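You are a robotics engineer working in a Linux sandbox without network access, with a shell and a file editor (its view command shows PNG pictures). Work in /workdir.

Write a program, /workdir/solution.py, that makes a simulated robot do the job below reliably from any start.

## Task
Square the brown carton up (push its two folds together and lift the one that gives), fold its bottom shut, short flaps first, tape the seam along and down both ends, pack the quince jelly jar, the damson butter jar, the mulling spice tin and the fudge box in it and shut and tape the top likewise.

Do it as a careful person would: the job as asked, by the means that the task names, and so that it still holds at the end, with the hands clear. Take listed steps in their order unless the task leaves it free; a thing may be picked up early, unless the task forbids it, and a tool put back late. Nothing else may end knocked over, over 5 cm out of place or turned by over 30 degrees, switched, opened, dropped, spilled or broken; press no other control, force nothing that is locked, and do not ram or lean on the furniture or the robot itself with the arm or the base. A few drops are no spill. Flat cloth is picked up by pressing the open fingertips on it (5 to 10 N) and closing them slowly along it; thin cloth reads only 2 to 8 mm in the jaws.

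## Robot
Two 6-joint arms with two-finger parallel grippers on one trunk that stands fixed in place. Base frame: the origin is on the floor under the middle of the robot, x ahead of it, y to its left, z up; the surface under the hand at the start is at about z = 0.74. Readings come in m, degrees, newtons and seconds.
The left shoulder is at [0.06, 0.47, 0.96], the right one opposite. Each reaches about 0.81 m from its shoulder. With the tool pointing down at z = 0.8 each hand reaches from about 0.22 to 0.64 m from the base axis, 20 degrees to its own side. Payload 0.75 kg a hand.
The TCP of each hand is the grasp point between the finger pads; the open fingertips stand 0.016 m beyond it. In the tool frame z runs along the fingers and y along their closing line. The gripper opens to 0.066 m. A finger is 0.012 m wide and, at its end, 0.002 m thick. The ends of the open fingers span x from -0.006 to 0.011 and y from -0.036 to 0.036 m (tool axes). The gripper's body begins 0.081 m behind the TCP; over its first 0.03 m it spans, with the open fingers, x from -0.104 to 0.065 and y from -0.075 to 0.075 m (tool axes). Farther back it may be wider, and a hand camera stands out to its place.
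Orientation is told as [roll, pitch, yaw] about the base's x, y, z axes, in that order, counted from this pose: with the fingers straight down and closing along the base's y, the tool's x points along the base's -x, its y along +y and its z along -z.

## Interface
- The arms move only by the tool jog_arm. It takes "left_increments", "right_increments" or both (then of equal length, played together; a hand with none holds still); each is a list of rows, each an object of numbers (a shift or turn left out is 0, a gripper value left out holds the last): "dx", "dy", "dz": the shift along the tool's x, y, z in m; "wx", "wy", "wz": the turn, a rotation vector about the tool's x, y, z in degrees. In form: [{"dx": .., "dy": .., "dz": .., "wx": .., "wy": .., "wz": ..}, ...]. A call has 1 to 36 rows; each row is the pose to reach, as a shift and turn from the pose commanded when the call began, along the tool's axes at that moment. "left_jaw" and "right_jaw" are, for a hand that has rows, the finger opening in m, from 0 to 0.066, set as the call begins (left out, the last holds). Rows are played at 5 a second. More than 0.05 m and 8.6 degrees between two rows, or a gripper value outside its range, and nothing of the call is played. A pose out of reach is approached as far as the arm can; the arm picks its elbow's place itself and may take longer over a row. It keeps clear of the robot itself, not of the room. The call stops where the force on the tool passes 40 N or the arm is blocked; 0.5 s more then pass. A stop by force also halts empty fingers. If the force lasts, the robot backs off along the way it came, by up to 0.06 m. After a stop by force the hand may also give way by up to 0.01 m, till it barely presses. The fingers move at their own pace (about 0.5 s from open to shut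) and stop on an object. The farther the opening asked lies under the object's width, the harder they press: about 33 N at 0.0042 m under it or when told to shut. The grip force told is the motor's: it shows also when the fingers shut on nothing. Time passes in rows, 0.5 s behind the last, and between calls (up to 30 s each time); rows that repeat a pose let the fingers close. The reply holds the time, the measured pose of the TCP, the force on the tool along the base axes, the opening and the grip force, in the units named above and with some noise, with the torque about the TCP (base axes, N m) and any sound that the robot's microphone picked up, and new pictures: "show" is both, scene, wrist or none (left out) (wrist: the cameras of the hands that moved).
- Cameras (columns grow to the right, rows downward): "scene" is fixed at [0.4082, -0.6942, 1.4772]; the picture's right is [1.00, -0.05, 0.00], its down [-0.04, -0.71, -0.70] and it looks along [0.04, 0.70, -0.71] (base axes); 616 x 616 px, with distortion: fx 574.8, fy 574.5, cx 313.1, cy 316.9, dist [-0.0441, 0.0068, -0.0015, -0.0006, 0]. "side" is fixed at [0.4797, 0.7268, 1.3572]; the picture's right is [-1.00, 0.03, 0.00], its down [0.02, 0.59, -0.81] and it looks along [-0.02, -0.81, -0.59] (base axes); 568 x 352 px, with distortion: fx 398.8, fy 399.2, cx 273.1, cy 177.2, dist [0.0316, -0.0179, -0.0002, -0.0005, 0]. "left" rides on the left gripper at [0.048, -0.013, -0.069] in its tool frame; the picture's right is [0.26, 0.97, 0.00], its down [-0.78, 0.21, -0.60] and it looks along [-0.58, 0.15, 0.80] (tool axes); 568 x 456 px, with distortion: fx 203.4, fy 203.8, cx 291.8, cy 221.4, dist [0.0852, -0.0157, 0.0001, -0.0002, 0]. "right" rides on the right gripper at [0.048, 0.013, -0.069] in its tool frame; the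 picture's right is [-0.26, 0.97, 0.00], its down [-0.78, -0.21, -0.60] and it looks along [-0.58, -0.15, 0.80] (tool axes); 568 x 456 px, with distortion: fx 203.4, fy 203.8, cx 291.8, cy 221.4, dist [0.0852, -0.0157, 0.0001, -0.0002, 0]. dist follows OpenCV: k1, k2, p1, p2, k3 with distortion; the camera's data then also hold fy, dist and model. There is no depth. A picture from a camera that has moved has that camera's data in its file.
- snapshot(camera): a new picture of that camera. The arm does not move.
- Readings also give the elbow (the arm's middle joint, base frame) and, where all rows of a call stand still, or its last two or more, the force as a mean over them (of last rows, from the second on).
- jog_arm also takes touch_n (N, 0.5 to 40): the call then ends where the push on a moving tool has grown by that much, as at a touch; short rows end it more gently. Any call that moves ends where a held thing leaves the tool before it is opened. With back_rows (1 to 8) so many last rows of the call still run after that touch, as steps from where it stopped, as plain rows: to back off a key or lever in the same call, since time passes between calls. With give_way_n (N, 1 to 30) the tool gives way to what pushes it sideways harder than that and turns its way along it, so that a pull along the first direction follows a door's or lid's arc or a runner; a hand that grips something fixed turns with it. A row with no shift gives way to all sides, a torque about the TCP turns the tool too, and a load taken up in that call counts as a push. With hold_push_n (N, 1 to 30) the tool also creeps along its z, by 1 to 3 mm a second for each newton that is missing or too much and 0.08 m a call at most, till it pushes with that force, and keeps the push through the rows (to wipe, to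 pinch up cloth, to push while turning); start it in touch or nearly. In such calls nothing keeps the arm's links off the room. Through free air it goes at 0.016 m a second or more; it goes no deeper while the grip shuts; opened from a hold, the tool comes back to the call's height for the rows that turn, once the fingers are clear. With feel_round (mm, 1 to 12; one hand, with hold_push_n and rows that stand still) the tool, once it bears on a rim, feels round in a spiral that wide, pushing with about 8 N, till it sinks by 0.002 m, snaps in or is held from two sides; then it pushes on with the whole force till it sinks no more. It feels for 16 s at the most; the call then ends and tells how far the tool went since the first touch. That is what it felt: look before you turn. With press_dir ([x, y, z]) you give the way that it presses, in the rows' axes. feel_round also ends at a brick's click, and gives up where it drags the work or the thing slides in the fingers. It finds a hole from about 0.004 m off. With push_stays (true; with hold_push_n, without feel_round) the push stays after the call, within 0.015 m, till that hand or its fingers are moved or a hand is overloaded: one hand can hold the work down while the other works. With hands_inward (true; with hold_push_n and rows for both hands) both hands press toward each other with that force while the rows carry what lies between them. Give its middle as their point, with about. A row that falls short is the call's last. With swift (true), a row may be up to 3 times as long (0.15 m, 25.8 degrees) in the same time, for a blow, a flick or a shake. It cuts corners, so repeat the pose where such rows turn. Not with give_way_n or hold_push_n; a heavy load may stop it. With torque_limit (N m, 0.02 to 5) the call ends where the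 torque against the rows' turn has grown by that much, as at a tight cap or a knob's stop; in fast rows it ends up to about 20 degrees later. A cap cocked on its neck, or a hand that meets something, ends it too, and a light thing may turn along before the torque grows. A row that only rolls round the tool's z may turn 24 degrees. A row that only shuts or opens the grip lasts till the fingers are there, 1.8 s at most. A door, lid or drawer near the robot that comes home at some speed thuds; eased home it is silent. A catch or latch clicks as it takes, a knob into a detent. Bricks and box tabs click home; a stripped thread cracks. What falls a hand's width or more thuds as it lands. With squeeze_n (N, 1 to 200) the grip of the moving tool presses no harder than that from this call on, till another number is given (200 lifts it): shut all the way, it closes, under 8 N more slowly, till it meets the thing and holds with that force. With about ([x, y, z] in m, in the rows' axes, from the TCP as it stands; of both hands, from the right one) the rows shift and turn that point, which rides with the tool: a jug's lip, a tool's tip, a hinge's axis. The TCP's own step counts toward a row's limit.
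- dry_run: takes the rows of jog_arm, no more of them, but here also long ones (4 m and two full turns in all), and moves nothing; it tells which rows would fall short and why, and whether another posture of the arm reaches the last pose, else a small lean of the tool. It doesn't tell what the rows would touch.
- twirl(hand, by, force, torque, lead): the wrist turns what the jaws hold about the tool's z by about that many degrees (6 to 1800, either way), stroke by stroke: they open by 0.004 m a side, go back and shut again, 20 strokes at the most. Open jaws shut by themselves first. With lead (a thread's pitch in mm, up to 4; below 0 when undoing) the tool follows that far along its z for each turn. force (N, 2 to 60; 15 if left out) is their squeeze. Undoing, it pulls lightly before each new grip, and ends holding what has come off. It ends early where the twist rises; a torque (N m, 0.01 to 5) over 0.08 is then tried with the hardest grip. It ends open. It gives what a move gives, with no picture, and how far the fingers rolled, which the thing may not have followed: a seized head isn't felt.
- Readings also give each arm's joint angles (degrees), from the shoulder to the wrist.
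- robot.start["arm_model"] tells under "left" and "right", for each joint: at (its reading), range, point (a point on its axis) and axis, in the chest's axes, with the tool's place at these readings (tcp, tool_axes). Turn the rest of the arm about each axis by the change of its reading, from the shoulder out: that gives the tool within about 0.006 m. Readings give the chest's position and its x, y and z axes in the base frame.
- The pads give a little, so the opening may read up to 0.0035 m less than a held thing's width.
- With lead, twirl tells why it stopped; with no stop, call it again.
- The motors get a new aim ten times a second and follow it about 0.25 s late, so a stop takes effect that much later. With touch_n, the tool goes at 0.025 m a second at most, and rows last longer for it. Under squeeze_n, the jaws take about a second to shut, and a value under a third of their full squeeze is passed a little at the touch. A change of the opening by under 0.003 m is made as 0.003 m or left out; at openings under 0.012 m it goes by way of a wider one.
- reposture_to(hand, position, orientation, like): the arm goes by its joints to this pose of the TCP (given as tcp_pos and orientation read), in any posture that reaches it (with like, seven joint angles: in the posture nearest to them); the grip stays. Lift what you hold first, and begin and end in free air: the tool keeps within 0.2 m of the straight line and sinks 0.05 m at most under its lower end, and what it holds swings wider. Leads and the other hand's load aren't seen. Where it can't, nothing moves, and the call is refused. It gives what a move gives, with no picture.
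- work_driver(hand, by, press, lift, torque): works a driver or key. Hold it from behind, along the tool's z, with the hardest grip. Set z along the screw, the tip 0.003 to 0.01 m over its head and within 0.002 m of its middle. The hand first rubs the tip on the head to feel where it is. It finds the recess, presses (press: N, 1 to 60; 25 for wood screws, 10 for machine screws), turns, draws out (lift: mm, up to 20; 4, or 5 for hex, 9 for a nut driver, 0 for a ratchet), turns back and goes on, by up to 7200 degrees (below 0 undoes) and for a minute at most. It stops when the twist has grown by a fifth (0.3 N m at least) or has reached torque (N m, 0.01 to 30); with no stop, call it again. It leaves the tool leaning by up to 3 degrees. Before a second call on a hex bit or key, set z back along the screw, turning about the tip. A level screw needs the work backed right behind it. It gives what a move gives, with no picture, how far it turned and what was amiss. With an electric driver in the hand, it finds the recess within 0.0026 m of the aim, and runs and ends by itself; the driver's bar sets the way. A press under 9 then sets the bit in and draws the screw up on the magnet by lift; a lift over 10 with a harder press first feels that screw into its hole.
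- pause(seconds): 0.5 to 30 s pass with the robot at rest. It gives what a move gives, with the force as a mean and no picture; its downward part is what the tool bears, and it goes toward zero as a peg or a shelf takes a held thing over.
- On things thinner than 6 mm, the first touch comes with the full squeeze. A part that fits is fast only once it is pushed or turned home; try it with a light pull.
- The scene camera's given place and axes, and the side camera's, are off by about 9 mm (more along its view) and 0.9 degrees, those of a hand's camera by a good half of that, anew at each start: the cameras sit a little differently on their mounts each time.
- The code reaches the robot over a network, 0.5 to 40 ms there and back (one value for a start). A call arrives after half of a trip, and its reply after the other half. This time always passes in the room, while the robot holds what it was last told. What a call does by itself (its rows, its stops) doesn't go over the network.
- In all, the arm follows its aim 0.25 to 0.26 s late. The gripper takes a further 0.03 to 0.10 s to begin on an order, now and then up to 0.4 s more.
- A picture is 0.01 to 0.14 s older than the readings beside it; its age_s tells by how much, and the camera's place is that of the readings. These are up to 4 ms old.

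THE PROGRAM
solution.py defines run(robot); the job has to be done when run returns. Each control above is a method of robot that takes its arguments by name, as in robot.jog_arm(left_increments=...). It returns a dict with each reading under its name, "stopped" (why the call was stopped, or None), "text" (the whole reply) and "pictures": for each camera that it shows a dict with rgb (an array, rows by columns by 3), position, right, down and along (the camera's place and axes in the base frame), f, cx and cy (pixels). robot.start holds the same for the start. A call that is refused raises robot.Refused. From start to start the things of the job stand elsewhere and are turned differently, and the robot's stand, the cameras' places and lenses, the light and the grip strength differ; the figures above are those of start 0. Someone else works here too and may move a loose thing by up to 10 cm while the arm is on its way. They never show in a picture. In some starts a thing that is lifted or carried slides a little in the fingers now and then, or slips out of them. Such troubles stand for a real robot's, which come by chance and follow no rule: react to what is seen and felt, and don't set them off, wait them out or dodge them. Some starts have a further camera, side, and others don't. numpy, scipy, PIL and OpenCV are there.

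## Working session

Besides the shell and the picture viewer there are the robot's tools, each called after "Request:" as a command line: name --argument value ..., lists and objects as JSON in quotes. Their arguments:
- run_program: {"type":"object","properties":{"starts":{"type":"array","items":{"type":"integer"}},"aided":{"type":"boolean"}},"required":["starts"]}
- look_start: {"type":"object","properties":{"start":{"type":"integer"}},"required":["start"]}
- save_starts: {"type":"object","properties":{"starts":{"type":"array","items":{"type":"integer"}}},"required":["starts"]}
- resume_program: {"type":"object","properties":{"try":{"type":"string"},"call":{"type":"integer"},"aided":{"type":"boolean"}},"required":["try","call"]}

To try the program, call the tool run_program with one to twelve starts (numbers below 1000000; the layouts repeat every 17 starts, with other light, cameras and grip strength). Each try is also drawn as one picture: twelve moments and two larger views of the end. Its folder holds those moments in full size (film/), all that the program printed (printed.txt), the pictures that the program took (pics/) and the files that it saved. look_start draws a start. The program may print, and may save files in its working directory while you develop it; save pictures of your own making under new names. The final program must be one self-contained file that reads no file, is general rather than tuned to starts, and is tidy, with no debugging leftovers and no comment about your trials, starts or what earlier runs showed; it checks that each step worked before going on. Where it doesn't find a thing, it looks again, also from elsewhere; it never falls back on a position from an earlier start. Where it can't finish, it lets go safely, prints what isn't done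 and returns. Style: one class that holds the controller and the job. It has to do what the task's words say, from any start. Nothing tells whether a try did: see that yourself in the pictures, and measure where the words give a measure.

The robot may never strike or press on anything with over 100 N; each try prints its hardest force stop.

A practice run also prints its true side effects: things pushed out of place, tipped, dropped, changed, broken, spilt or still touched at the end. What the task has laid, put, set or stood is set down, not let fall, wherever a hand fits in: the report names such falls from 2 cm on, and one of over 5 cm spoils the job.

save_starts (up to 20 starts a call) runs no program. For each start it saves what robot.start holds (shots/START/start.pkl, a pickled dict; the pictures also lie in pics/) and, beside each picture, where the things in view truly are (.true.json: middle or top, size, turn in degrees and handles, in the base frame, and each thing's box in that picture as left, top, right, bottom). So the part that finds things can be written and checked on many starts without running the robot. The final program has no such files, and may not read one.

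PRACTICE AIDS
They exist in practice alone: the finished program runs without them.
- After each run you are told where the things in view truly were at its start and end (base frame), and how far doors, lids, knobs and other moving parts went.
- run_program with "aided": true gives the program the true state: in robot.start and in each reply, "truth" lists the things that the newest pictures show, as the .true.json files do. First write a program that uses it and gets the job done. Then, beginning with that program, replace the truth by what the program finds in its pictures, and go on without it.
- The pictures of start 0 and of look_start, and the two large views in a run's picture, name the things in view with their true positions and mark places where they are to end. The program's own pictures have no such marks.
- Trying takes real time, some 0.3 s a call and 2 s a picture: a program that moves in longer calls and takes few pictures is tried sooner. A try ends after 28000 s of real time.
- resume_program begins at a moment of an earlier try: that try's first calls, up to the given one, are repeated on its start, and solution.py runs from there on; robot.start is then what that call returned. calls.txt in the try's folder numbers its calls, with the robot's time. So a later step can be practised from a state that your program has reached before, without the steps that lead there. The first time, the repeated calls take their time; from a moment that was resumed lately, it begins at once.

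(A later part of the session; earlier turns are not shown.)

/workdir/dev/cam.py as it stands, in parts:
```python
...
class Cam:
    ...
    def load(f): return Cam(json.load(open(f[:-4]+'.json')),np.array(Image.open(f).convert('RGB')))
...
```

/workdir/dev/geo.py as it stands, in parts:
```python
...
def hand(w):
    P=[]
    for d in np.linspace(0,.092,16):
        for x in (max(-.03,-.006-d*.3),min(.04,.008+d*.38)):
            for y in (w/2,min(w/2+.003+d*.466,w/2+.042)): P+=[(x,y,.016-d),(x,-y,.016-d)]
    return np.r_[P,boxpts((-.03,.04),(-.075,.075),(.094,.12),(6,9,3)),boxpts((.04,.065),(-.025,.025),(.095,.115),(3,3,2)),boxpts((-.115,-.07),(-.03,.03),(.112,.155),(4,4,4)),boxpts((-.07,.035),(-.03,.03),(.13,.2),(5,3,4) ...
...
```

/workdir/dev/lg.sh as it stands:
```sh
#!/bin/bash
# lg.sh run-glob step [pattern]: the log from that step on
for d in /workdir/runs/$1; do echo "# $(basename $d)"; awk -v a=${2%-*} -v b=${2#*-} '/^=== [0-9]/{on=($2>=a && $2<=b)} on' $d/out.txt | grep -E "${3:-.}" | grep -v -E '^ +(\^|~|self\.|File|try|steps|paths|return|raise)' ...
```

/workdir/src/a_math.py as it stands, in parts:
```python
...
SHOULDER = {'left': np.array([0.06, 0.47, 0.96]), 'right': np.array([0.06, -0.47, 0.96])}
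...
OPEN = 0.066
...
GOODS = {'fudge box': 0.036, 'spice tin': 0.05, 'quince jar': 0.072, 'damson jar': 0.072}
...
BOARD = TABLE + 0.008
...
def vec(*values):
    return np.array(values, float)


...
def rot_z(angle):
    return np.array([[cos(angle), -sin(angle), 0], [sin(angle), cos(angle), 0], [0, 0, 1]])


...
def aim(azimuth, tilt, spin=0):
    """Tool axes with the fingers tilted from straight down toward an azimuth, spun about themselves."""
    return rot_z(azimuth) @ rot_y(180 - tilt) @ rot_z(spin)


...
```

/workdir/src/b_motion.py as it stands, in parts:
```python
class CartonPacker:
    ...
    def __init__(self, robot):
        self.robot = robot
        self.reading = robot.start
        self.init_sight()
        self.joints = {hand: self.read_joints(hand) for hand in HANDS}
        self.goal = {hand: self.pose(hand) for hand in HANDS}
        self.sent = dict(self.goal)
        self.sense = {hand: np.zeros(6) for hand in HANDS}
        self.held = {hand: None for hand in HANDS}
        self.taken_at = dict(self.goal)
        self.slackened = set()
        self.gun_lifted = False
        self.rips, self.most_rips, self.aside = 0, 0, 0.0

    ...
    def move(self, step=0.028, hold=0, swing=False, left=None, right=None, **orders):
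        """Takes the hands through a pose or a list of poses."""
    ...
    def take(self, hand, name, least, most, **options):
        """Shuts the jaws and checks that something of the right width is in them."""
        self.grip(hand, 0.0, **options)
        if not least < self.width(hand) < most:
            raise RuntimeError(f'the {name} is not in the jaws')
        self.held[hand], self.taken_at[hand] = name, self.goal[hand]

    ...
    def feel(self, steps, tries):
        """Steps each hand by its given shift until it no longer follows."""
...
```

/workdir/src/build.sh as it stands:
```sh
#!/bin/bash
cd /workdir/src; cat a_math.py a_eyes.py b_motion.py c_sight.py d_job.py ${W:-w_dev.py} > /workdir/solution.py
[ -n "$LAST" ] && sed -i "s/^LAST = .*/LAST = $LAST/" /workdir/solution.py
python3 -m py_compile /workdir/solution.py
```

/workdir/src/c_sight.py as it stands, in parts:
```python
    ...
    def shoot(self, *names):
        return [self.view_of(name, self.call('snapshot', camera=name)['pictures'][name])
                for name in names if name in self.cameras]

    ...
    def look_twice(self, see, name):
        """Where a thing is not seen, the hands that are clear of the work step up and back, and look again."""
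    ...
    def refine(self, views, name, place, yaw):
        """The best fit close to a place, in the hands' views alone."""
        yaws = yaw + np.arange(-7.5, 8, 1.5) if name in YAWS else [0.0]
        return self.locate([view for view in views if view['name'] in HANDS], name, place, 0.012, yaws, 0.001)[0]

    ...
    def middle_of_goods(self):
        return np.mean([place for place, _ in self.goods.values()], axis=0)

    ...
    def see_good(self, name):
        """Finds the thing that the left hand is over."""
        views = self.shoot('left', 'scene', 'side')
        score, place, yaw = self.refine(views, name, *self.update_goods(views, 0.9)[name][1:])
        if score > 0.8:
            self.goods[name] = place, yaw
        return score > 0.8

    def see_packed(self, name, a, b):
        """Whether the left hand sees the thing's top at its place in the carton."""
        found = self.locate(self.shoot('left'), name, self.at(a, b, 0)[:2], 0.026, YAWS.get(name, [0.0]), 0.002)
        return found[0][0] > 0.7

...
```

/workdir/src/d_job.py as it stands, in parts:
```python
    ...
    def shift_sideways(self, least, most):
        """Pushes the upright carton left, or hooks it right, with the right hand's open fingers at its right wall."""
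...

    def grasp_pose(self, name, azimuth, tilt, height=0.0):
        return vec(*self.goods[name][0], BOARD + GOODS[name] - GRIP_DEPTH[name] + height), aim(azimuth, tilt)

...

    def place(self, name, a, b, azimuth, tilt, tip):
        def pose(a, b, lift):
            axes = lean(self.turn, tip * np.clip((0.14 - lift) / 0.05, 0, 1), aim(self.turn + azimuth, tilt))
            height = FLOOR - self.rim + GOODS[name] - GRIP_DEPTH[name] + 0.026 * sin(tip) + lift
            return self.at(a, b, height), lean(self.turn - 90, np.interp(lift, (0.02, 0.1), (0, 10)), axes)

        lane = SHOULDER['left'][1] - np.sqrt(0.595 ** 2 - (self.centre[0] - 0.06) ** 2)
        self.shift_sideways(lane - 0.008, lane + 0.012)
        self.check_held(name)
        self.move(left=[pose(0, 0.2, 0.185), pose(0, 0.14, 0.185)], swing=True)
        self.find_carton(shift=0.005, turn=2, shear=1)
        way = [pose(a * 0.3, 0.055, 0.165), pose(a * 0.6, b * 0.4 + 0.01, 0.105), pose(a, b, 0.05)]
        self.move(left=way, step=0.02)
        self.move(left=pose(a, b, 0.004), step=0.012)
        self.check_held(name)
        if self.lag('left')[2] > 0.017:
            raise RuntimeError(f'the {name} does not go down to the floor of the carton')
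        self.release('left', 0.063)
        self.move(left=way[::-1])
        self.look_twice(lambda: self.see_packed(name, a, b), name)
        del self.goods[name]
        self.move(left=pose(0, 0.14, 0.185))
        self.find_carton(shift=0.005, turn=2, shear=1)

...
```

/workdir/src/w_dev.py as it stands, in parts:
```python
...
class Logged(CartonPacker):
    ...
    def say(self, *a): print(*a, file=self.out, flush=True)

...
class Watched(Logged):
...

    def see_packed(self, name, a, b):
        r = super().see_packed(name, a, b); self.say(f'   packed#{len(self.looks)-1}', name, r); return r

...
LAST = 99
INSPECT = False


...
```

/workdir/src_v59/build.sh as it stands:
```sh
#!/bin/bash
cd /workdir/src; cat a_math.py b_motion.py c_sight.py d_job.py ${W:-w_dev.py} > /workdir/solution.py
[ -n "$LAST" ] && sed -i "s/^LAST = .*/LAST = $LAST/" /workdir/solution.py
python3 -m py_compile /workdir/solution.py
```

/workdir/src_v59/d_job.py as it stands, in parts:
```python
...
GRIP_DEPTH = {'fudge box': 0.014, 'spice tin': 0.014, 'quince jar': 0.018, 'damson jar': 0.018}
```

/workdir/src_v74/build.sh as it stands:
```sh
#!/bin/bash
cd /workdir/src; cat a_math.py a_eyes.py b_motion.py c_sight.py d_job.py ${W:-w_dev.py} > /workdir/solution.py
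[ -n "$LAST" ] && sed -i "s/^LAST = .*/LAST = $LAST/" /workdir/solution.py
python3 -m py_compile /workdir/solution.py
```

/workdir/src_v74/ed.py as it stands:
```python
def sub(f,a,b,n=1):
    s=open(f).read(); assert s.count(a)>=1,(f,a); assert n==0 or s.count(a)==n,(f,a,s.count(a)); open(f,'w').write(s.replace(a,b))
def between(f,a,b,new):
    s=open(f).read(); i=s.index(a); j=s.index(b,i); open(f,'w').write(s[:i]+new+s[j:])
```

```bash
cd /workdir/dev; cat geo.py | head -20; cat > /tmp/a.py <<'E'
import pickle,glob,numpy as np
N=('fudge box','mulling spice tin','quince jelly jar','damson butter jar')
L=pickle.load(open('/workdir/runs/079_start431/log.pkl','rb'))
for l in L:
    if 247<=l['n']<=275:
        r=l['L']; t=[x for x in r.get('truth',[]) if x['name']=='fudge box']
        print(l['n'],l['control'],r.get('time'),r.get('left_tcp_pos'),r.get('left_wrist_force'),r.get('left_grasp_force'),r.get('stopped'),[(x['centre'],x.get('size')) for x in t],[s for s in r.get('text','').splitlines() if s.startswith('heard')])
for d in sorted(glob.glob('/workdir/runs/0[5-7]*_start*')):
    try: L=pickle.load(open(d+'/log.pkl','rb'))
    except Exception: continue
    P={}; seen=set()
    for l in L:
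        r=l['L']
        for t in r.get('truth',[]):
            if t['name'] in N:
                p=np.array(t['centre'])
                if t['name'] in P and np.linalg.norm(p-P[t['name']])>.012 and p[2]<.79 and P[t['name']][2]<.79 and p[1]>.06 and t['tilt']<3:
                    print(d[-13:],l['n'],t['name'],P[t['name']][:2],p[:2],'dist',round(np.linalg.norm(p-P[t['name']]),3),'others',[round(np.linalg.norm(p[:2]-q[:2]),3) for k,q in P.items() if k!=t['name']])
                P[t['name']]=p
E
python3 /tmp/a.py | cut -c1-230
```

```text
from lib0 import *
def boxpts(x,y,d,n=(4,5,3)):
    P=np.array(np.meshgrid(np.linspace(*x,n[0]),np.linspace(*y,n[1]),np.linspace(*d,n[2]))).reshape(3,-1).T
    return np.c_[P[:,:2],.016-P[:,2]]
def hand(w):
    P=[]
    for d in np.linspace(0,.092,16):
        for x in (max(-.03,-.006-d*.3),min(.04,.008+d*.38)):
            for y in (w/2,min(w/2+.003+d*.466,w/2+.042)): P+=[(x,y,.016-d),(x,-y,.016-d)]
    return np.r_[P,boxpts((-.03,.04),(-.075,.075),(.094,.12),(6,9,3)),boxpts((.04,.065),(-.025,.025),(.095,.115),(3,3,2)),boxpts((-.115,-.07),(-.03,.03),(.112,.155),(4,4,4)),boxpts((-.07,.035),(-.03,.03),(.13,.2),(5,3,4))]
def clear(P,long=(0,0),short=(0,0)):
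    "P in carton frame (a,b,height over inside floor): signed distance to the solid round the funnel"
    out=np.full(P.shape[:-1],1.)
    for k,half,top,angs in ((0,.1045,.093,short),(1,.070,.097,long)):
        for s,ang in zip((1,-1),angs):
            u=s*P[...,k]-half; h=P[...,2]-top; o=np.abs(P[...,1-k])-(.072,.107)[k]
            t=np.array([sn(ang),cs(ang)]); e=.075*t
            dw=np.hypot(u,np.maximum(h,0)); c=np.clip(u*t[0]+h*t[1],0,.075); df=np.hypot(u-c*t[0],h-c*t[1])
            under=(u>0)&(u*t[1]-h*t[0]>0)&(h<e[1])
            d=np.minimum(dw,df); d=np.where(o>0,np.hypot(d,o),np.where(under,-np.minimum(d,e[1]-h),d))
247 jog_arm 304.4 [0.2604, 0.2857, 0.9215] [9.7, -7.2, 0.3] 0.0 None [([0.262, 0.285, 0.766], [0.052, 0.078, 0.036])] []
248 snapshot None None None None None [([0.262, 0.285, 0.766], [0.052, 0.078, 0.036])] []
249 snapshot None None None None None [([0.262, 0.285, 0.766], [0.052, 0.078, 0.036])] []
250 snapshot None None None None None [([0.262, 0.285, 0.766], [0.052, 0.078, 0.036])] []
251 jog_arm 306.4 [0.2622, 0.2878, 0.8498] [3.4, -0.9, 6.7] 0.0 None [([0.262, 0.285, 0.766], [0.052, 0.078, 0.036])] []
252 snapshot None None None None None [([0.262, 0.285, 0.766], [0.052, 0.078, 0.036])] []
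253 snapshot None None None None None [([0.262, 0.285, 0.766], [0.052, 0.078, 0.036])] []
254 snapshot None None None None None [([0.262, 0.285, 0.766], [0.052, 0.078, 0.036])] []
255 jog_arm 308.6 [0.266, 0.2863, 0.7963] [-1.6, 6.4, 25.8] 0.1 None [([0.285, 0.265, 0.763], [0.052, 0.078, 0.036])] []
256 jog_arm 315.0 [0.2714, 0.2847, 0.7965] [6.4, 1.3, 20.2] 10.7 None [([0.283, 0.264, 0.763], [0.052, 0.078, 0.036])] []
257 jog_arm 316.3 [0.2652, 0.2835, 0.7954] [-4.1, 1.5, 21.8] 0.0 None [([0.293, 0.264, 0.762], [0.052, 0.078, 0.036])] []
258 jog_arm 318.0 [0.2603, 0.2797, 0.9336] [1.4, 0.9, -8.0] 0.1 None [([0.292, 0.265, 0.764], [0.052, 0.078, 0.036])] []
259 jog_arm 321.3 [0.1651, 0.201, 1.0339] [-0.9, 9.5, -6.9] 0.1 None [([0.292, 0.265, 0.764], [0.052, 0.078, 0.036])] []
260 snapshot None None None None None [([0.292, 0.265, 0.764], [0.052, 0.078, 0.036])] []
261 jog_arm 322.7 [0.2147, 0.2787, 1.0367] [3.7, -8.6, 6.3] 0.2 None [([0.292, 0.265, 0.764], [0.052, 0.078, 0.036])] []
262 snapshot None None None None None [([0.292, 0.265, 0.764], [0.052, 0.078, 0.036])] []
263 snapshot None None None None None [([0.292, 0.265, 0.764], [0.052, 0.078, 0.036])] []
264 snapshot None None None None None [([0.292, 0.265, 0.764], [0.052, 0.078, 0.036])] []
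265 jog_arm 327.0 [0.2881, 0.266, 0.9188] [0.6, -2.2, 6.6] 0.1 None [([0.292, 0.265, 0.764], [0.052, 0.078, 0.036])] []
266 snapshot None None None None None [([0.292, 0.265, 0.764], [0.052, 0.078, 0.036])] []
267 snapshot None None None None None [([0.292, 0.265, 0.764], [0.052, 0.078, 0.036])] []
268 snapshot None None None None None [([0.292, 0.265, 0.764], [0.052, 0.078, 0.036])] []
269 jog_arm 329.0 [0.2928, 0.2683, 0.8501] [2.5, -1.9, 6.5] 0.1 None [([0.292, 0.265, 0.764], [0.052, 0.078, 0.036])] []
270 snapshot None None None None None [([0.292, 0.265, 0.764], [0.052, 0.078, 0.036])] []
271 snapshot None None None None None [([0.292, 0.265, 0.764], [0.052, 0.078, 0.036])] []
272 snapshot None None None None None [([0.292, 0.265, 0.764], [0.052, 0.078, 0.036])] []
273 jog_arm 331.2 [0.2922, 0.2688, 0.8117] [-2.7, 1.0, -2.9] 0.1 stopped in row 5 (left hand): the force on the tool passed its limit at 40 N (the readings are from after the stop); the commanded pose is now the measured one [([0.
274 jog_arm 331.9 [0.2921, 0.2688, 0.8117] [-3.0, 0.2, -2.1] 0.0 None [([0.292, 0.265, 0.764], [0.052, 0.078, 0.036])] []
275 jog_arm 333.0 [0.2925, 0.2684, 0.8119] [2.7, -4.6, -0.1] 0.1 None [([0.292, 0.265, 0.764], [0.052, 0.078, 0.036])] []
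/074_start402 336 mulling spice tin [0.439 0.402] [0.369 0.375] dist 0.075 others [np.float64(0.088), np.float64(0.066), np.float64(0.446)]
/077_start410 292 mulling spice tin [0.531 0.233] [0.513 0.226] dist 0.019 others [np.float64(0.078), np.float64(0.106), np.float64(0.283)]
/077_start410 293 mulling spice tin [0.513 0.226] [0.489 0.216] dist 0.026 others [np.float64(0.064), np.float64(0.081), np.float64(0.268)]
/077_start423 283 mulling spice tin [0.542 0.262] [0.548 0.323] dist 0.061 others [np.float64(0.118), np.float64(0.105), np.float64(0.418)]
/078_start410 292 mulling spice tin [0.531 0.233] [0.513 0.226] dist 0.019 others [np.float64(0.078), np.float64(0.106), np.float64(0.283)]
/078_start410 293 mulling spice tin [0.513 0.226] [0.487 0.215] dist 0.028 others [np.float64(0.063), np.float64(0.079), np.float64(0.266)]
/079_start431 255 fudge box [0.262 0.285] [0.285 0.265] dist 0.031 others [np.float64(0.104), np.float64(0.083), np.float64(0.071)]
/079_start436 278 mulling spice tin [0.439 0.402] [0.351 0.387] dist 0.089 others [np.float64(0.109), np.float64(0.069), np.float64(0.457)]
/079_start438 261 fudge box [0.401 0.106] [0.425 0.125] dist 0.031 others [np.float64(0.104), np.float64(0.08), np.float64(0.073)]
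```

```bash
cd /workdir/dev; W=220 ./lg.sh 079_start438 9 | head -32; W=220 ./lg.sh 079_start436 10 | head -24; W=200 ./lg.sh 077_start423 10 | head -14
```

```text
# 079_start438
=== 9 pack the fudge box call=252 W=636
[253] pick:1686(345,-126,792) A1 t90 sk-1 F0 L-54 N0 R-56 |l e=[-2 2 -1] F=[-8 10 0] w=66
 refine#36 fud[402 104]ERR[1 -2]-1 1.87
[257] pick:1686(345,-126,792) A1 t90 sk-1 F0 L-54 N0 R-56 |l e=[0 -1 2] F=[4 -3 6] w=66
 refine#37 fud[402 104]ERR[1 -2]-1 1.72
[261] pick:1688(345,-126,792) A1 t90 sk-1 F0 L-54 N0 R-56 |l e=[0 -2 13] F=[-1 -1 22] w=66
[262] pick:1689(345,-126,792) A1 t90 sk-1 F0 L-54 N0 R-56 |l e=[6 4 12] F=[-6 10 22] w=39
[263] pick:1690(345,-126,792) A1 t90 sk-1 F0 L-54 N0 R-56 |l e=[-2 -1 -1] F=[-2 4 -8] w=12
[264] shift_sideways:1670(345,-126,792) A1 t90 sk-1 F0 L-54 N0 R-56 |r e=[1 -2 1] F=[-7 -2 7] w=66
[265] shift_sideways:1672(344,-50,792) A0 t90 sk-1 F0 L-54 N0 R-56 |r e=[1 -1 1] F=[-6 -6 7] w=66
[266] shift_sideways:1673(344,-50,792) A0 t90 sk-1 F0 L-54 N0 R-56 |r e=[0 0 -3] F=[2 1 -9] w=66
 see#38 ag[59 71 20 60] 0.5s [344 -51] A0 sk-1 fl[1 -55 -1 -58] ERR[0 -1 0 1][1 -2 -1 -2]
 RETRY the fudge box slipped out of the fingers
[271] back_off:1002(344,-50,792) A0 t90 sk-1 F0 L-54 N0 R-56 |l e=[-2 -2 4] F=[-2 3 -6] w=66
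[272] back_off:1004(344,-50,792) A0 t90 sk-1 F0 L-54 N0 R-56 |l e=[-1 -1 -3] F=[-2 1 -8] w=66
[273] look_over_goods:1750(344,-50,792) A0 t90 sk-1 F0 L-54 N0 R-56 |l e=[0 0 -1] F=[9 -14 4] w=66
[275] look_over_goods:1750(344,-50,792) A0 t90 sk-1 F0 L-54 N0 R-56 |l e=[-2 -1 0] F=[10 -12 5] w=66
 goods#41 fud[430 115]ERR[0 -2]-5 1.19 spi[410 193]ERR[1 -2] 1.60 qui[510 183]ERR[1 -3] 1.45 dam[502 93]ERR[1 -4] 1.48
[279] shift_sideways:1670(344,-50,792) A0 t90 sk-1 F0 N0 R-56 |r e=[0 -1 3] F=[1 1 5] w=66
[280] shift_sideways:1672(346,-120,792) A0 t90 sk0 F0 N0 R-56 |r e=[-1 0 -1] F=[10 9 -4] w=66
[281] shift_sideways:1673(346,-121,792) A0 t90 sk0 F0 L-53 N0 R-56 |r e=[-1 0 -2] F=[12 2 -3] w=66
 see#42 ag[60 81 12 62] 0.5s [346 -122] A-1 sk-1 fl[0 -55 -1 -58] ERR[-1 -1 -1 0][0 -1 -1 -2]
[286] pick:1686(346,-121,792) A0 t90 sk0 F0 L-53 N0 R-56 |l e=[-2 0 -1] F=[-12 12 -2] w=66
 refine#43 fud[430 113]ERR[0 -4]0 1.72
[290] pick:1686(346,-121,792) A0 t90 sk0 F0 L-53 N0 R-56 |l e=[-1 -1 2] F=[3 -3 6] w=66
 refine#44 fud[429 113]ERR[-1 -4]0 1.88
[294] pick:1688(346,-121,792) A0 t90 sk0 F0 L-53 N0 R-56 |l e=[0 0 3] F=[3 -3 5] w=66
[295] pick:1689(346,-121,792) A0 t90 sk0 F0 L-53 N0 R-56 |l e=[-1 0 1] F=[-2 4 4] w=50
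[296] pick:1690(346,-121,792) A0 t90 sk0 F0 L-53 N0 R-56 |l e=[-2 0 -6] F=[-2 2 -10] w=50 fud[429 116 923]t0
[297] shift_sideways:1670(346,-121,792) A0 t90 sk0 F0 L-53 N0 R-56 |r e=[0 -1 1] F=[-8 -2 7] w=66 fud[429 115 925]t0
[298] shift_sideways:1672(346,-50,792) A0 t90 sk-1 F0 L-53 N0 R-56 |r e=[1 -1 0] F=[-7 -6 6] w=66 fud[429 115 926]t0
# 079_start436
=== 10 pack the spice tin call=269 W=640
[270] pick:1686(344,-49,792) A0 t90 sk0 F0 N0 R-56 |l e=[1 0 0] F=[-12 1 -2] w=66
 refine#41 spi[436 403]ERR[-3 1] 1.56
[274] pick:1686(344,-49,792) A0 t90 sk0 F0 N0 R-56 |l e=[1 0 1] F=[3 0 5] w=66
 refine#42 spi[434 403]ERR[-5 1] 1.82
[278] pick:1688(344,-49,792) A0 t90 sk0 F0 N0 R-56 |l e=[0 -1 2] F=[3 -2 5] w=66
[279] pick:1689(344,-49,792) A0 t90 sk0 F0 N0 R-56 |l e=[0 -1 0] F=[-2 0 5] w=0
 RETRY the spice tin is not in the jaws
[280] back_off:1002(344,-49,792) A0 t90 sk0 F0 N0 R-56 |l e=[0 -1 -1] F=[2 -2 5] w=66
[281] back_off:1004(344,-49,792) A0 t90 sk0 F0 N0 R-56 |l e=[-1 -1 -3] F=[-1 -1 -8] w=66
[282] look_over_goods:1750(344,-49,792) A0 t90 sk0 F0 L-55 N0 R-56 |l e=[0 1 -1] F=[2 0 -8] w=66
[284] look_over_goods:1750(344,-49,792) A0 t90 sk0 F0 N0 R-56 |l e=[-1 -2 0] F=[9 -5 5] w=66
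 goods#45 spi[346 389]ERR[-5 2] 1.34 qui[416 305]ERR[-5 1] 1.25 dam[328 321]ERR[-5 1] 1.56
[288] pick:1686(344,-49,792) A0 t90 sk0 F0 N0 R-56 |l e=[0 0 1] F=[2 0 7] w=66
 refine#46 spi[348 387]ERR[-3 0] 1.51
[292] pick:1686(344,-49,792) A0 t90 sk0 F0 N0 R-56 |l e=[-1 -1 2] F=[2 -2 7] w=66
 refine#47 spi[346 387]ERR[-5 0] 1.59
[296] pick:1688(344,-49,792) A0 t90 sk0 F0 N0 R-56 |l e=[2 -2 1] F=[3 -1 7] w=66
[297] pick:1689(344,-49,792) A0 t90 sk0 F0 N0 R-56 |l e=[1 -2 0] F=[0 1 6] w=51
[298] pick:1690(344,-49,792) A0 t90 sk0 F0 N0 R-56 |l e=[-1 -2 -4] F=[0 -1 -10] w=51 spi[348 387 919]t1
[299] place:1714(344,-49,792) A0 t90 sk0 F0 L-55 N0 R-56 |l e=[1 2 -2] F=[-10 11 -4] w=51 spi[348 91 955]t10
 see#48 ag[34 70 -14 57] 3.5s [342 -50] A0 sk0 fl[1 -56 -1 -58] ERR[-2 -1 0 1][1 -1 -1 -2]
[304] place:1717(344,-49,792) A0 t90 sk0 F0 N0 R-56 |l e=[0 1 -1] F=[-12 22 0] w=51 spi[342 -83 821]t4
# 077_start423
=== 10 pack the spice tin call=274 W=675
[275] pick:1678(343,-54,792) A0 t90 sk-1 F0 L-52 N0 R-54 |l e=[1 0 2] F=[-17 5 -2] w=66
 refine#40 spi[541 264]ERR[-1 2] 1.62
[279] pick:1680(343,-54,792) A0 t90 sk-1 F0 L-52 N0 R-54 |l e=[2 0 4] F=[3 -2 5] w=66
 refine#41 spi[539 263]ERR[-3 1] 1.77
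[283] pick:1682(343,-54,792) A0 t90 sk-1 F0 L-52 N0 R-54 |l e=[1 1 3] F=[1 0 5] w=66
[284] pick:1683(343,-54,792) A0 t90 sk-1 F0 L-52 N0 R-54 |l e=[0 1 2] F=[-2 1 5] w=0
 RETRY the spice tin is not in the jaws
[285] back_off:996(343,-54,792) A0 t90 sk-1 F0 L-52 N0 R-54 |l e=[0 1 2] F=[-2 1 3] w=66
[286] back_off:998(343,-54,792) A0 t90 sk-1 F0 L-52 N0 R-54 |l e=[2 1 -3] F=[0 0 -8] w=66
[287] pick:1678(343,-54,792) A0 t90 sk-1 F0 L-52 N0 R-54 |l e=[2 1 3] F=[4 0 6] w=66
 refine#42 spi[546 324]ERR[-2 0] 1.29
[291] pick:1680(343,-54,792) A0 t90 sk-1 F0 N0 R-54 |l e=[-1 -1 3] F=[2 -1 4] w=66
```

```bash
cd /workdir/src; cat > /tmp/e.py <<'E'
from ed import *
between('d_job.py', "    def grasp_pose(self, name", "    def place(self, name", '''    def finger_room(self, name, azimuth, offset):
        """The least gap between the other goods and the open fingers, which widen toward the hand."""
        gaps = [0.02]
        for other in self.goods.keys() - {name}:
            rise = GOODS[other] - GOODS[name] + GRIP_DEPTH[name]
            along, across = (self.goods[other][0] - self.goods[name][0]) @ rot_z(azimuth)[:2, :2]
            beyond = np.abs((along - offset + 0.2 * rise, across)) - vec(0.007, 0.036) - rise * vec(0.34, 0.466)
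            gaps.append(np.linalg.norm(np.maximum(beyond, 0)) - 0.0255)
        return min(gaps)

    def choose_grasp(self, name):
        """The fingers' azimuth, and their offset along it: a box that stands close to others is taken off centre."""
        place, yaw = self.goods[name]
        toward = np.degrees(np.arctan2(*(place - SHOULDER['left'][:2])[::-1]))
        if name == 'fudge box':
            turns = [turn for turn in (yaw - toward + vec(90, 270)) % 360 - 180 if abs(turn) < 150]
            options = product(turns, (-0.008, 0.0, 0.01, 0.02, 0.028))
        else:
            options = product(range(-60, 61, 15), (0.0,))

        def worth(option):
            room = self.finger_room(name, toward + option[0], option[1])
            return room + 3 * min(room - 0.006, 0) - 0.00015 * abs(option[0]) - 0.7 * abs(option[1])

        turn, offset = max(options, key=worth)
        return toward + turn, offset

    def grasp_pose(self, name, tilt, height):
        azimuth, offset = self.grasp
        middle = vec(*self.goods[name][0], BOARD + GOODS[name] - GRIP_DEPTH[name] + height)
        return middle + offset * rot_z(azimuth)[:, 0], aim(azimuth, tilt)

    def hover(self, name, tilt):
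        self.shift_sideways(-1, self.goods[name][0][1] - 0.21)
        self.grasp = self.choose_grasp(name)
        self.move(left=self.grasp_pose(name, tilt, 0.13), left_jaw=OPEN, swing=True)

    def pick(self, name, tilt):
        """Comes down over the thing with a look at each height, and feels its way for the last of it."""
        self.hover(name, tilt)
        self.look_twice(lambda: self.see_good(name), name)
        self.hover(name, tilt)
        for height in (0.06, 0.034):
            self.move(left=self.grasp_pose(name, tilt, height))
            self.keep_in_sight(name)
        self.move(left=self.grasp_pose(name, tilt, 0.018), step=0.008)
        if self.feel({'left': vec(0, 0, -0.003)}, 6):
            raise RuntimeError(f'the fingers do not get round the {name}')
        self.take('left', name, 0.036, 0.06, hold=4, squeeze_n=12 if name == 'fudge box' else 200)
        self.move(left=self.grasp_pose(name, tilt, 0.2 - GOODS[name]))

''')
sub('d_job.py', "self.see_packed(name, a, b), name)", "self.see_packed(name, a, b + self.grasp[1]), name)")
sub('b_motion.py', "        self.taken_at = dict(self.goal)\n", "        self.taken_at, self.grasp = dict(self.goal), None\n")
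sub('c_sight.py', "    def see_packed(", '''    def keep_in_sight(self, name):
        """Checks that the thing is still under the left hand, and finds it more exactly."""
        score, place, yaw = self.refine(self.shoot('left'), name, *self.goods[name])
        if score < 0.6 or np.linalg.norm(place - self.goods[name][0]) > 0.01:
            raise RuntimeError(f'the {name} is no longer under the hand')
        self.goods[name] = place, yaw

    def see_packed(''')
E
PYTHONPATH=. python3 /tmp/e.py; cat fake2.py | sed -n 1,125p | cut -c1-220
```

```text
"offline reach and clearance check of solution.py with an ideal robot"
import sys,os,json,pickle,importlib.util,numpy as np
sys.path.insert(0,'/workdir/dev'); import geo
from scipy.spatial import cKDTree
sp=importlib.util.spec_from_file_location('sol','/workdir/solution.py'); S=importlib.util.module_from_spec(sp); sp.loader.exec_module(S)
from scipy.spatial.transform import Rotation as Rot
np.set_printoptions(precision=3,suppress=True,linewidth=200)
GUN={0:(.543,-.572,-13),1:(.472,-.578,21),4:(.427,-.459,17)}
try: GUN.update({int(k):v for k,v in json.load(open('/workdir/src/guns.json')).items()})
except FileNotFoundError: pass
class Fake:
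    def __init__(s,k):
        s.start=pickle.load(open(f'/workdir/shots/{k}/start.pkl','rb'))
    def snapshot(s,camera): return {'pictures':{camera:{}}}
class Job(getattr(S,"Exp",S.Watched)):
    def setup(s,k):
        s.k=k; s.warn={}; T={}
        for c in ('scene','side','left','right'):
            try:
                for t in json.load(open(f'/workdir/shots/{k}/pics/000_{c}.true.json'))['things']: T[t['name']]=t
            except FileNotFoundError: pass
        s.T0=T; s.w={h:.066 for h in S.HANDS}; s.t=0; s.cx=T['brown carton']['centre'][0]; s.opened=False
    def flag(s,what,v):
        f=sys._getframe(1)
        while f.f_code.co_name in ('move','carry','drag','grip','feel','commands','flag','plan','<dictcomp>'): f=f.f_back
        key=(s.first,f.f_code.co_name,f.f_lineno,what); s.warn[key]=min(s.warn.get(key,1e9),round(v))
    def pose(s,h):
        if not hasattr(s,'goal'): return s.read_pose(h)
        return (s.goal[h][0]+[0,.012,0],s.goal[h][1]) if h=='right' and s.first==1 and s.goal[h][0][2]>.8 else s.goal[h]
    def lag(s,h): return np.array([0,0,-.01*(s.first in (5,16) and (S.rot_z(-s.turn)@(s.goal[h][0]-s.at(0,0,0)))[0]<-.16)])
    def read_joints(s,h): return s.joints[h] if hasattr(s,'joints') else super().read_joints(h)
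    def width(s,h): return {2:.003,3:.003,8:.003,14:.003,4:.022,15:.022}.get(s.first,.052)
    def feel(s,steps,tries):
        n=1
        s.move(**{h:(s.goal[h][0]+(2 if s.first==1 else 4)*d,s.goal[h][1]) for h,d in steps.items()}); s.t+=2.5; return True
    def squeeze(s,lag): s.t+=3; return -.01
    def call(s,control,**a):
        s.n+=1; s.log.append({})
        if control=='jog_arm':
            for h in S.HANDS:
                if h+'_jaw' in a: s.w[h]=a[h+'_jaw']
                if h+'_increments' in a:
                    r=np.array([[0]*6]+[list(x.values()) for x in a[h+'_increments']]); n=len(r)-1
                    assert np.linalg.norm(np.diff(r[:,:3],axis=0),axis=1).max()<.05,'row too long '+str(np.linalg.norm(np.diff(r[:,:3],axis=0),axis=1))+str(s.joints[h])
                    R=Rot.from_rotvec(r[:,3:],degrees=True); assert np.degrees((R[:-1].inv()*R[1:]).magnitude()).max()<8.6,'row turns too far'
            s.t+=n*.2+.55
            if s.first in (5,16) and 'right_increments' in a:
                r=s.roller(); f=sys._getframe(1)
                while f.f_code.co_name=='move': f=f.f_back
                s.rips=0 if f.f_code.co_name=='lift_gun' else s.rips+(abs(r[0])<.107 and r[2]<.02 and (r[0]>0 or r[2]<-.04 or f.f_code.co_name=='steer_roller' or -.025<r[2]<-.019))+3*(f.f_code.co_name=='tape_seam'); s.mo
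        if control=='reposture_to': s.t+=2.5
        s.reading['time']=round(s.t,1); return {}
    def reach(s,h,pose,near):
        q=S.inverse(h,pose,near)
        if q is None:
            import lib0
            raise RuntimeError(f'{h} {pose[0]} z{pose[1][:,2]} q={lib0.ik(h,pose[0]-.016*pose[1][:,2],pose[1],near)}')
        return q
    def commands(s,h,path):
        r=super().commands(h,path); Q=np.array([s.joints[h]]+[c[1] for c in r]); s.cur=getattr(s,'cur',{}); s.cur[h]=path
        if s.first:
            m=np.abs(np.diff(Q,axis=0)).max()
            if m>19: s.flag(h+' fast joint',-m)
        m=np.minimum(Q-S.JOINT_RANGE[:,0],S.JOINT_RANGE[:,1]-Q)
        if m.min()<0: s.flag(h+f' limit q{m.min(0).argmin()+1}',m.min())
        if Q[:,2].min()<24: s.flag(h+' stretched',Q[:,2].min())
        if np.abs(Q[:,4]).min()<12: s.flag(h+' wrist straight',np.abs(Q[:,4]).min())
        G=geo.hand(s.w[h])-[0,0,.016]; body=G[G[:,2]<-.05]
        for p,R in path:
            P=p+body@R.T
            d=P[:,2].min()-.74
            if d<.015: s.flag(h+' table',d*1000)
            d=np.hypot(np.maximum(P[:,0]-.18,0),np.maximum(P[:,2]-.833,0)).min()
            if d<.02: s.flag(h+' platform',d*1000)
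            m=(np.abs(P[:,1]-s.T0['brown carton']['centre'][1]-.05)<.28)&(P[:,2]<1.05)
            d=((s.cx+.17-P[m,0])*.906+(P[m,2]-.74)*.42).min() if m.any() else 1
            if d<.02: s.flag(h+' leaflet',d*1000)
            P=p+G@R.T
            if s.gun is not None and s.first not in (4,5,6,15,16,17):
                U=(P-s.gun[0])@S.rot_z(s.gun[1])
                d=min(np.linalg.norm(np.maximum(np.abs(U-c)-e,0),axis=1).min() for c,e in (([-.085,-.0165,-.004],[.07,.012,.018]),([.11,-.03,0],[.043,.032,.027])));d=min(d,np.hypot(np.maximum(np.linalg.norm(U[:,:2]-[.034
                if d<.015: s.flag(h+' gun',d*1000)
            for n,(c,y) in s.goods.items():
                if s.first>=9 and n==list(S.GOODS)[s.first-9 if s.first<13 else 0]: continue
                d=np.hypot(np.maximum(np.linalg.norm(P[:,:2]-c,axis=1)-(.036 if n[0]=='f' else .027),0),np.maximum(P[:,2]-.748-S.GOODS[n],0)).min()
                if d<.012: s.flag(h+' '+n,d*1000)
        return r
    def move(s,*a,**k):
        s.cur={}; old=dict(s.goal); S.CartonPacker.move(s,*a,**k)
        n=max(len(v) for v in s.cur.values()); P={h:s.cur.get(h,[old[h]]*n) for h in S.HANDS}
        for i in range(n):
            C=[P[h][i][0]+(geo.hand(s.w[h])-[0,0,.016])@P[h][i][1].T for h in S.HANDS]
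            d=cKDTree(C[0]).query(C[1])[0].min()
            if d<.03: s.flag('hands',d*1000)
    def view_of(s,name,p): return {'name':name}
    def calibrate_mount(s,v): pass
    def see_carton(s,*a,**k):
        if s.first==0: s.centre,s.turn=np.array(s.T0['brown carton']['centre'][:2]),0
        if s.first==1 and 'square_up' in [sys._getframe(i).f_code.co_name for i in (4,)]: s.skew=-25
        if s.first==13 and s.turn<-20 and 'A' in os.environ: s.centre,s.turn=s.top_place[0]+[.02,-.01],float(os.environ['A'])
        if s.first==2 and s.skew==5: s.skew=2
        return True
    def see_goods(s,v): s.goods={k:(np.array(s.T0[n]['centre'][:2]),s.T0[n]['yaw']) for k,n in S.TRUE_NAME.items()}; return True
    def see_good(s,n): return True
    def see_packed(s,*a): return True
    def see_gun(s,*a):
        c=s.T0['brown carton']['centre']; g=GUN.get(s.k,(c[0]+.06,max(c[1]-.43,-.62),5)); s.gun=(np.array([g[0],g[1],.769]),g[2]); return True
    def see_gun_in_hand(s): s.gun_seat=S.GUN_SEAT+np.r_[0,0,0,eval(os.environ.get('SEAT','0,0,0'))]*(s.first in (5,16) and s.roller()[0]<-.12)
    def retry(s,a,r,tries=3): return a()
    def check_shut(s):
        super().check_shut()
        if s.first==5: s.centre=s.at(float(os.environ.get('DA',.035)),0,0)[:2]
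    def shoot(s,*a): return []
os.makedirs('/tmp/fk',exist_ok=True); os.chdir('/tmp/fk'); W={}
for k in map(int,sys.argv[1:] or range(17)):
    j=Job(Fake(k)); j.setup(k)
    try: j.work(); print(k,'ok',round(j.t),end='; ')
    except Exception as e:
        import traceback; tb=[f for f in traceback.extract_tb(e.__traceback__) if f.name not in ('move','commands','reach','work','swinging_path','<module>','call')]
        print(k,'FAIL step',j.first,str(e)[:120],[(f.name,f.lineno) for f in tb][-3:]); break
    for key,v in j.warn.items(): W.setdefault(key,[]).append((k,v))
print()
for key in sorted(W):
    if key[0]<int(os.environ.get('FROM',0)): continue
    v=W[key]; print(*key,':',' '.join(f'{a}:{b}' for a,b in v) if len(v)<6 else f'{len(v)} layouts, worst {min(v,key=lambda x:x[1])}')
```

```bash
cd /workdir/src; cat > /tmp/e.py <<'E'
from ed import *
sub('fake2.py', "s.t+=2.5; return True", "s.t+=2.5; return s.first<9")
sub('fake2.py', "    def see_good(s,n): return True\n", """    def see_good(s,n):
        if 'CROWD' in os.environ and s.first==9:
            p,y=s.goods[n]; m=s.middle_of_goods(); d=S.rot_z(float(os.environ['CROWD']))[:2,:2]@(m-p); s.goods[n]=(p+.034*d/np.linalg.norm(d),y)
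            g=s.choose_grasp(n); t=np.degrees(np.arctan2(*(p-S.SHOULDER['left'][:2])[::-1])); print(f'[{g[0]-t:.0f} {g[1]} room {1000*s.finger_room(n,*g):.0f}]',end='')
        return True
    def keep_in_sight(s,n): pass
""")
E
PYTHONPATH=. python3 /tmp/e.py; bash build.sh; FROM=9 python3 fake2.py 2>&1 | grep -v "^1[4-9]" | cut -c1-300;  LAST=9 bash build.sh; for c in 0 20; do CROWD=$c FROM=9 python3 fake2.py 2>&1 | cut -c1-700; done
```

```text
0 ok 555; 1 ok 529; 2 ok 575; 3 ok 554; 4 ok 543; 5 ok 546; 6 ok 512; 7 ok 516; 8 ok 556; 9 ok 569; 10 ok 569; 11 ok 508; 12 ok 568; 13 ok 572; 14 ok 545; 15 ok 513; 16 ok 570; 
9 pick 1731 left platform : 6:17
9 pick 1732 left platform : 6:12
9 take 602 left platform : 6:12
10 pick 1729 left leaflet : 15:17
10 pick 1731 left leaflet : 15:10
10 pick 1732 left leaflet : 15:5
10 pick 1732 left quince jar : 12:11
10 pick 1735 left leaflet : 15:14
10 take 602 left leaflet : 15:5
10 take 602 left quince jar : 12:11
[29 0.028 room 6]0 ok 307; [43 0.028 room 6]1 ok 290; [-94 0.028 room 6]2 ok 319; [16 -0.008 room 1]3 ok 312; [44 0.028 room 5]4 ok 303; [26 0.028 room 6]5 ok 303; [-44 0.028 room 6]6 ok 289; [11 0.028 room 5]7 ok 287; [44 0.028 room 6]8 ok 312; [38 -0.008 room 2]9 ok 309; [26 0.028 room 6]10 ok 313; [-87 0.028 room 5]11 ok 279; [44 -0.008 room 2]12 ok 313; [45 0.028 room 5]13 ok 314; [23 -0.008 room 1]14 ok 303; [12 -0.008 room 1]15 ok 286; [56 0.028 room 6]16 ok 315; 
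9 pick 1729 left damson jar : 9 layouts, worst (4, 11)
9 pick 1731 left damson jar : 17 layouts, worst (3, 9)
9 pick 1731 left spice tin : 3:9 9:9 12:10 14:9 15:9
9 pick 1732 left damson jar : 17 layouts, worst (3, 4)
9 pick 1732 left quince jar : 3:6 9:6 12:6 14:6 15:7
9 pick 1732 left spice tin : 17 layouts, worst (3, 5)
9 pick 1735 left damson jar : 7:11 13:12
9 take 602 left damson jar : 17 layouts, worst (3, 4)
9 take 602 left quince jar : 3:6 9:6 12:6 14:6 15:7
9 take 602 left spice tin : 17 layouts, worst (3, 5)
[29 0.028 room -3]0 ok 307; [43 0.028 room -3]1 ok 290; [-94 0.028 room -3]2 ok 319; [16 -0.008 room -11]3 ok 312; [44 0.028 room -4]4 ok 302; [26 0.028 room -4]5 ok 303; [-44 0.028 room -3]6 ok 289; [11 0.028 room -3]7 ok 286; [44 0.028 room -4]8 ok 312; [38 -0.008 room -10]9 ok 309; [26 0.028 room -3]10 ok 313; [-87 0.028 room -4]11 ok 279; [-136 0.028 room -3]12 ok 318; [45 0.028 room -3]13 ok 314; [23 -0.008 room -10]14 ok 303; [12 -0.008 room -11]15 ok 286; [56 0.028 room -3]16 ok 314; 
9 pick 1729 left spice tin : 3:7 9:7 14:7 15:7
9 pick 1731 left spice tin : 17 layouts, worst (3, 0)
9 pick 1732 left damson jar : 3:9 9:10 14:10 15:10
9 pick 1732 left spice tin : 17 layouts, worst (0, 0)
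9 take 602 left damson jar : 3:9 9:10 14:10 15:10
9 take 602 left spice tin : 17 layouts, worst (0, 0)
```

```bash
cd /workdir/src; cat > /tmp/e.py <<'E'
from ed import *
sub('d_job.py', "(-0.008, 0.0, 0.01, 0.02, 0.028)", "(-0.022, -0.012, 0.0, 0.01, 0.02, 0.028)")
sub('d_job.py', "        lane = SHOULDER['left'][1] - np.sqrt(0.595", "        b += max(0, -0.012 - self.grasp[1])  # keeps a box that is held off centre clear of the right wall\n        lane = SHOULDER['left'][1] - np.sqrt(0.595")
sub('w_dev.py', "    def see_packed(self", """    def choose_grasp(self, name):
        g = super().choose_grasp(name)
        if name == 'fudge box' and OFFSET is not None: g = g[0], OFFSET
        self.say('   grasp', name, round(g[0]), g[1], 'room', round(1000 * self.finger_room(name, *g))); return g

    def see_packed(self""")
sub('w_dev.py', "INSPECT = False", "INSPECT = False\nOFFSET = None")
E
PYTHONPATH=. python3 /tmp/e.py; LAST=12 bash build.sh; sed -n '/    def place(self/,/def check_held/p' d_job.py
```

```text
    def place(self, name, a, b, azimuth, tilt, tip):
        def pose(a, b, lift):
            axes = lean(self.turn, tip * np.clip((0.14 - lift) / 0.05, 0, 1), aim(self.turn + azimuth, tilt))
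            height = FLOOR - self.rim + GOODS[name] - GRIP_DEPTH[name] + 0.026 * sin(tip) + lift
            return self.at(a, b, height), lean(self.turn - 90, np.interp(lift, (0.02, 0.1), (0, 10)), axes)

        b += max(0, -0.012 - self.grasp[1])  # keeps a box that is held off centre clear of the right wall
        lane = SHOULDER['left'][1] - np.sqrt(0.595 ** 2 - (self.centre[0] - 0.06) ** 2)
        self.shift_sideways(lane - 0.008, lane + 0.012)
        self.check_held(name)
        self.move(left=[pose(0, 0.2, 0.185), pose(0, 0.14, 0.185)], swing=True)
        self.find_carton(shift=0.005, turn=2, shear=1)
        way = [pose(a * 0.3, 0.055, 0.165), pose(a * 0.6, b * 0.4 + 0.01, 0.105), pose(a, b, 0.05)]
        self.move(left=way, step=0.02)
        self.move(left=pose(a, b, 0.004), step=0.012)
        self.check_held(name)
        if self.lag('left')[2] > 0.017:
            raise RuntimeError(f'the {name} does not go down to the floor of the carton')
        self.release('left', 0.063)
        self.move(left=way[::-1])
        self.look_twice(lambda: self.see_packed(name, a, b + self.grasp[1]), name)
        del self.goods[name]
        self.move(left=pose(0, 0.14, 0.185))
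        self.find_carton(shift=0.005, turn=2, shear=1)

    def check_held(self, name):
```

Request:
resume_program --try "079_start431" --call 246 --aided true

```text
start 431: the program ran to its end; ended at 435 s after 156 calls; force stops 0; side effects: none; picture: runs/080_start431/film.png
truly, at the start (base frame, m): brown carton middle [0.37, -0.14, 0.742], turned -90.0 degrees; quince jelly jar middle [0.354, 0.187, 0.784], turned -173.0 degrees; brown carton inside top [0.325, -0.14, 0.818], turned -90.0 degrees; damson butter jar middle [0.264, 0.185, 0.784], turned -173.0 degrees; mulling spice tin middle [0.352, 0.287, 0.773], turned 173.0 degrees; fudge box middle [0.262, 0.285, 0.766], turned -176.0 degrees; brown carton left bottom flap middle [0.285, -0.105, 0.748], turned to 0.0 degrees (shut 90.0, open 0.0); brown carton left wall middle [0.37, -0.105, 0.748], turned to 2.0 degrees (shut 90.0, open 0.0); brown carton front bottom flap middle [0.281, -0.14, 0.742], turned to 0.0 degrees (shut 90.0, open 0.0); brown carton left top flap middle [0.455, -0.105, 0.748], turned to 0.0 degrees (shut 90.0, open 0.0); preserves board middle [0.308, 0.236, 0.744], turned -179.0 degrees; brown carton front top flap middle [0.459, -0.14, 0.742], turned to 0.0 degrees (shut 90.0, open 0.0); brown carton back wall middle [0.37, -0.29, 0.751], turned to 178.0 degrees (shut 90.0, open 0.0); brown carton back bottom flap middle [0.281, -0.29, 0.751], turned to 0.0 degrees (shut 90.0, open 0.0); brown carton back top flap middle [0.459, -0.29, 0.751], turned to 0.0 degrees (shut 90.0, open 0.0); carton leaflet middle [0.7, -0.109, 0.873], turned -77.0 degrees
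truly, at the end (base frame, m): brown carton middle [0.346, -0.131, 0.792], turned 179.0 degrees; quince jelly jar middle [0.341, -0.024, 0.78], turned 140.0 degrees; brown carton inside top [0.347, -0.055, 0.748], turned 179.0 degrees; damson butter jar middle [0.278, -0.053, 0.783], turned 61.0 degrees; mulling spice tin middle [0.341, -0.09, 0.769], turned 114.0 degrees; fudge box middle [0.407, -0.043, 0.765], turned -180.0 degrees; brown carton back top flap middle [0.345, 0.054, 0.865], turned to -54.9 degrees (shut 90.0, open 0.0); brown carton front top flap middle [0.346, -0.163, 0.864], turned to -56.2 degrees (shut 90.0, open 0.0); brown carton right top flap middle [0.233, -0.053, 0.877], turned to -0.0 degrees (shut 90.0, open 0.0); brown carton left top flap middle [0.457, -0.056, 0.877], turned to 0.0 degrees (shut 90.0, open 0.0); brown carton back wall middle [0.344, 0.022, 0.792], turned to 91.7 degrees (shut 90.0, open 0.0); brown carton right wall middle [0.233, -0.053, 0.792], turned to 88.3 degrees (shut 90.0, open 0.0); brown carton left wall middle [0.457, -0.056, 0.792], turned to 88.3 degrees (shut 90.0, open 0.0); brown carton back bottom flap middle [0.344, -0.016, 0.742], turned to 90.2 degrees (shut 90.0, open 0.0); brown carton front bottom flap middle [0.347, -0.093, 0.742], turned to 90.2 degrees (shut 90.0, open 0.0); brown carton right bottom flap middle [0.271, -0.052, 0.746], turned to 89.9 degrees (shut 90.0, open 0.0)
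truly, parts that move: brown carton left bottom flap turns from 90 (shut) to 0 (open) degrees: 0 at the start, 0 to 105.2 on the way, 89.9 at the end; brown carton left wall turns from 90 (shut) to 0 (open) degrees: 2 at the start, 2 to 135 on the way, 88.3 at the end; brown carton front bottom flap turns from 90 (shut) to 0 (open) degrees: 0 at the start, -5.8 to 90.3 on the way, 90.2 at the end; brown carton left top flap turns from 90 (shut) to 0 (open) degrees: 0 at the start, 0 to 0 on the way, 0 at the end; brown carton front top flap turns from 90 (shut) to 0 (open) degrees: 0 at the start, -112.7 to 5.4 on the way, -56.2 at the end; brown carton back wall turns from 90 (shut) to 0 (open) degrees: 178 at the start, 45 to 178 on the way, 91.7 at the end; brown carton back bottom flap turns from 90 (shut) to 0 (open) degrees: 0 at the start, -1.5 to 90.3 on the way, 90.2 at the end; brown carton back top flap turns from 90 (shut) to 0 (open) degrees: 0 at the start, -110.2 to 2.4 on the way, -54.9 at the end
Trying again, as the fudge box is no longer under the hand
```

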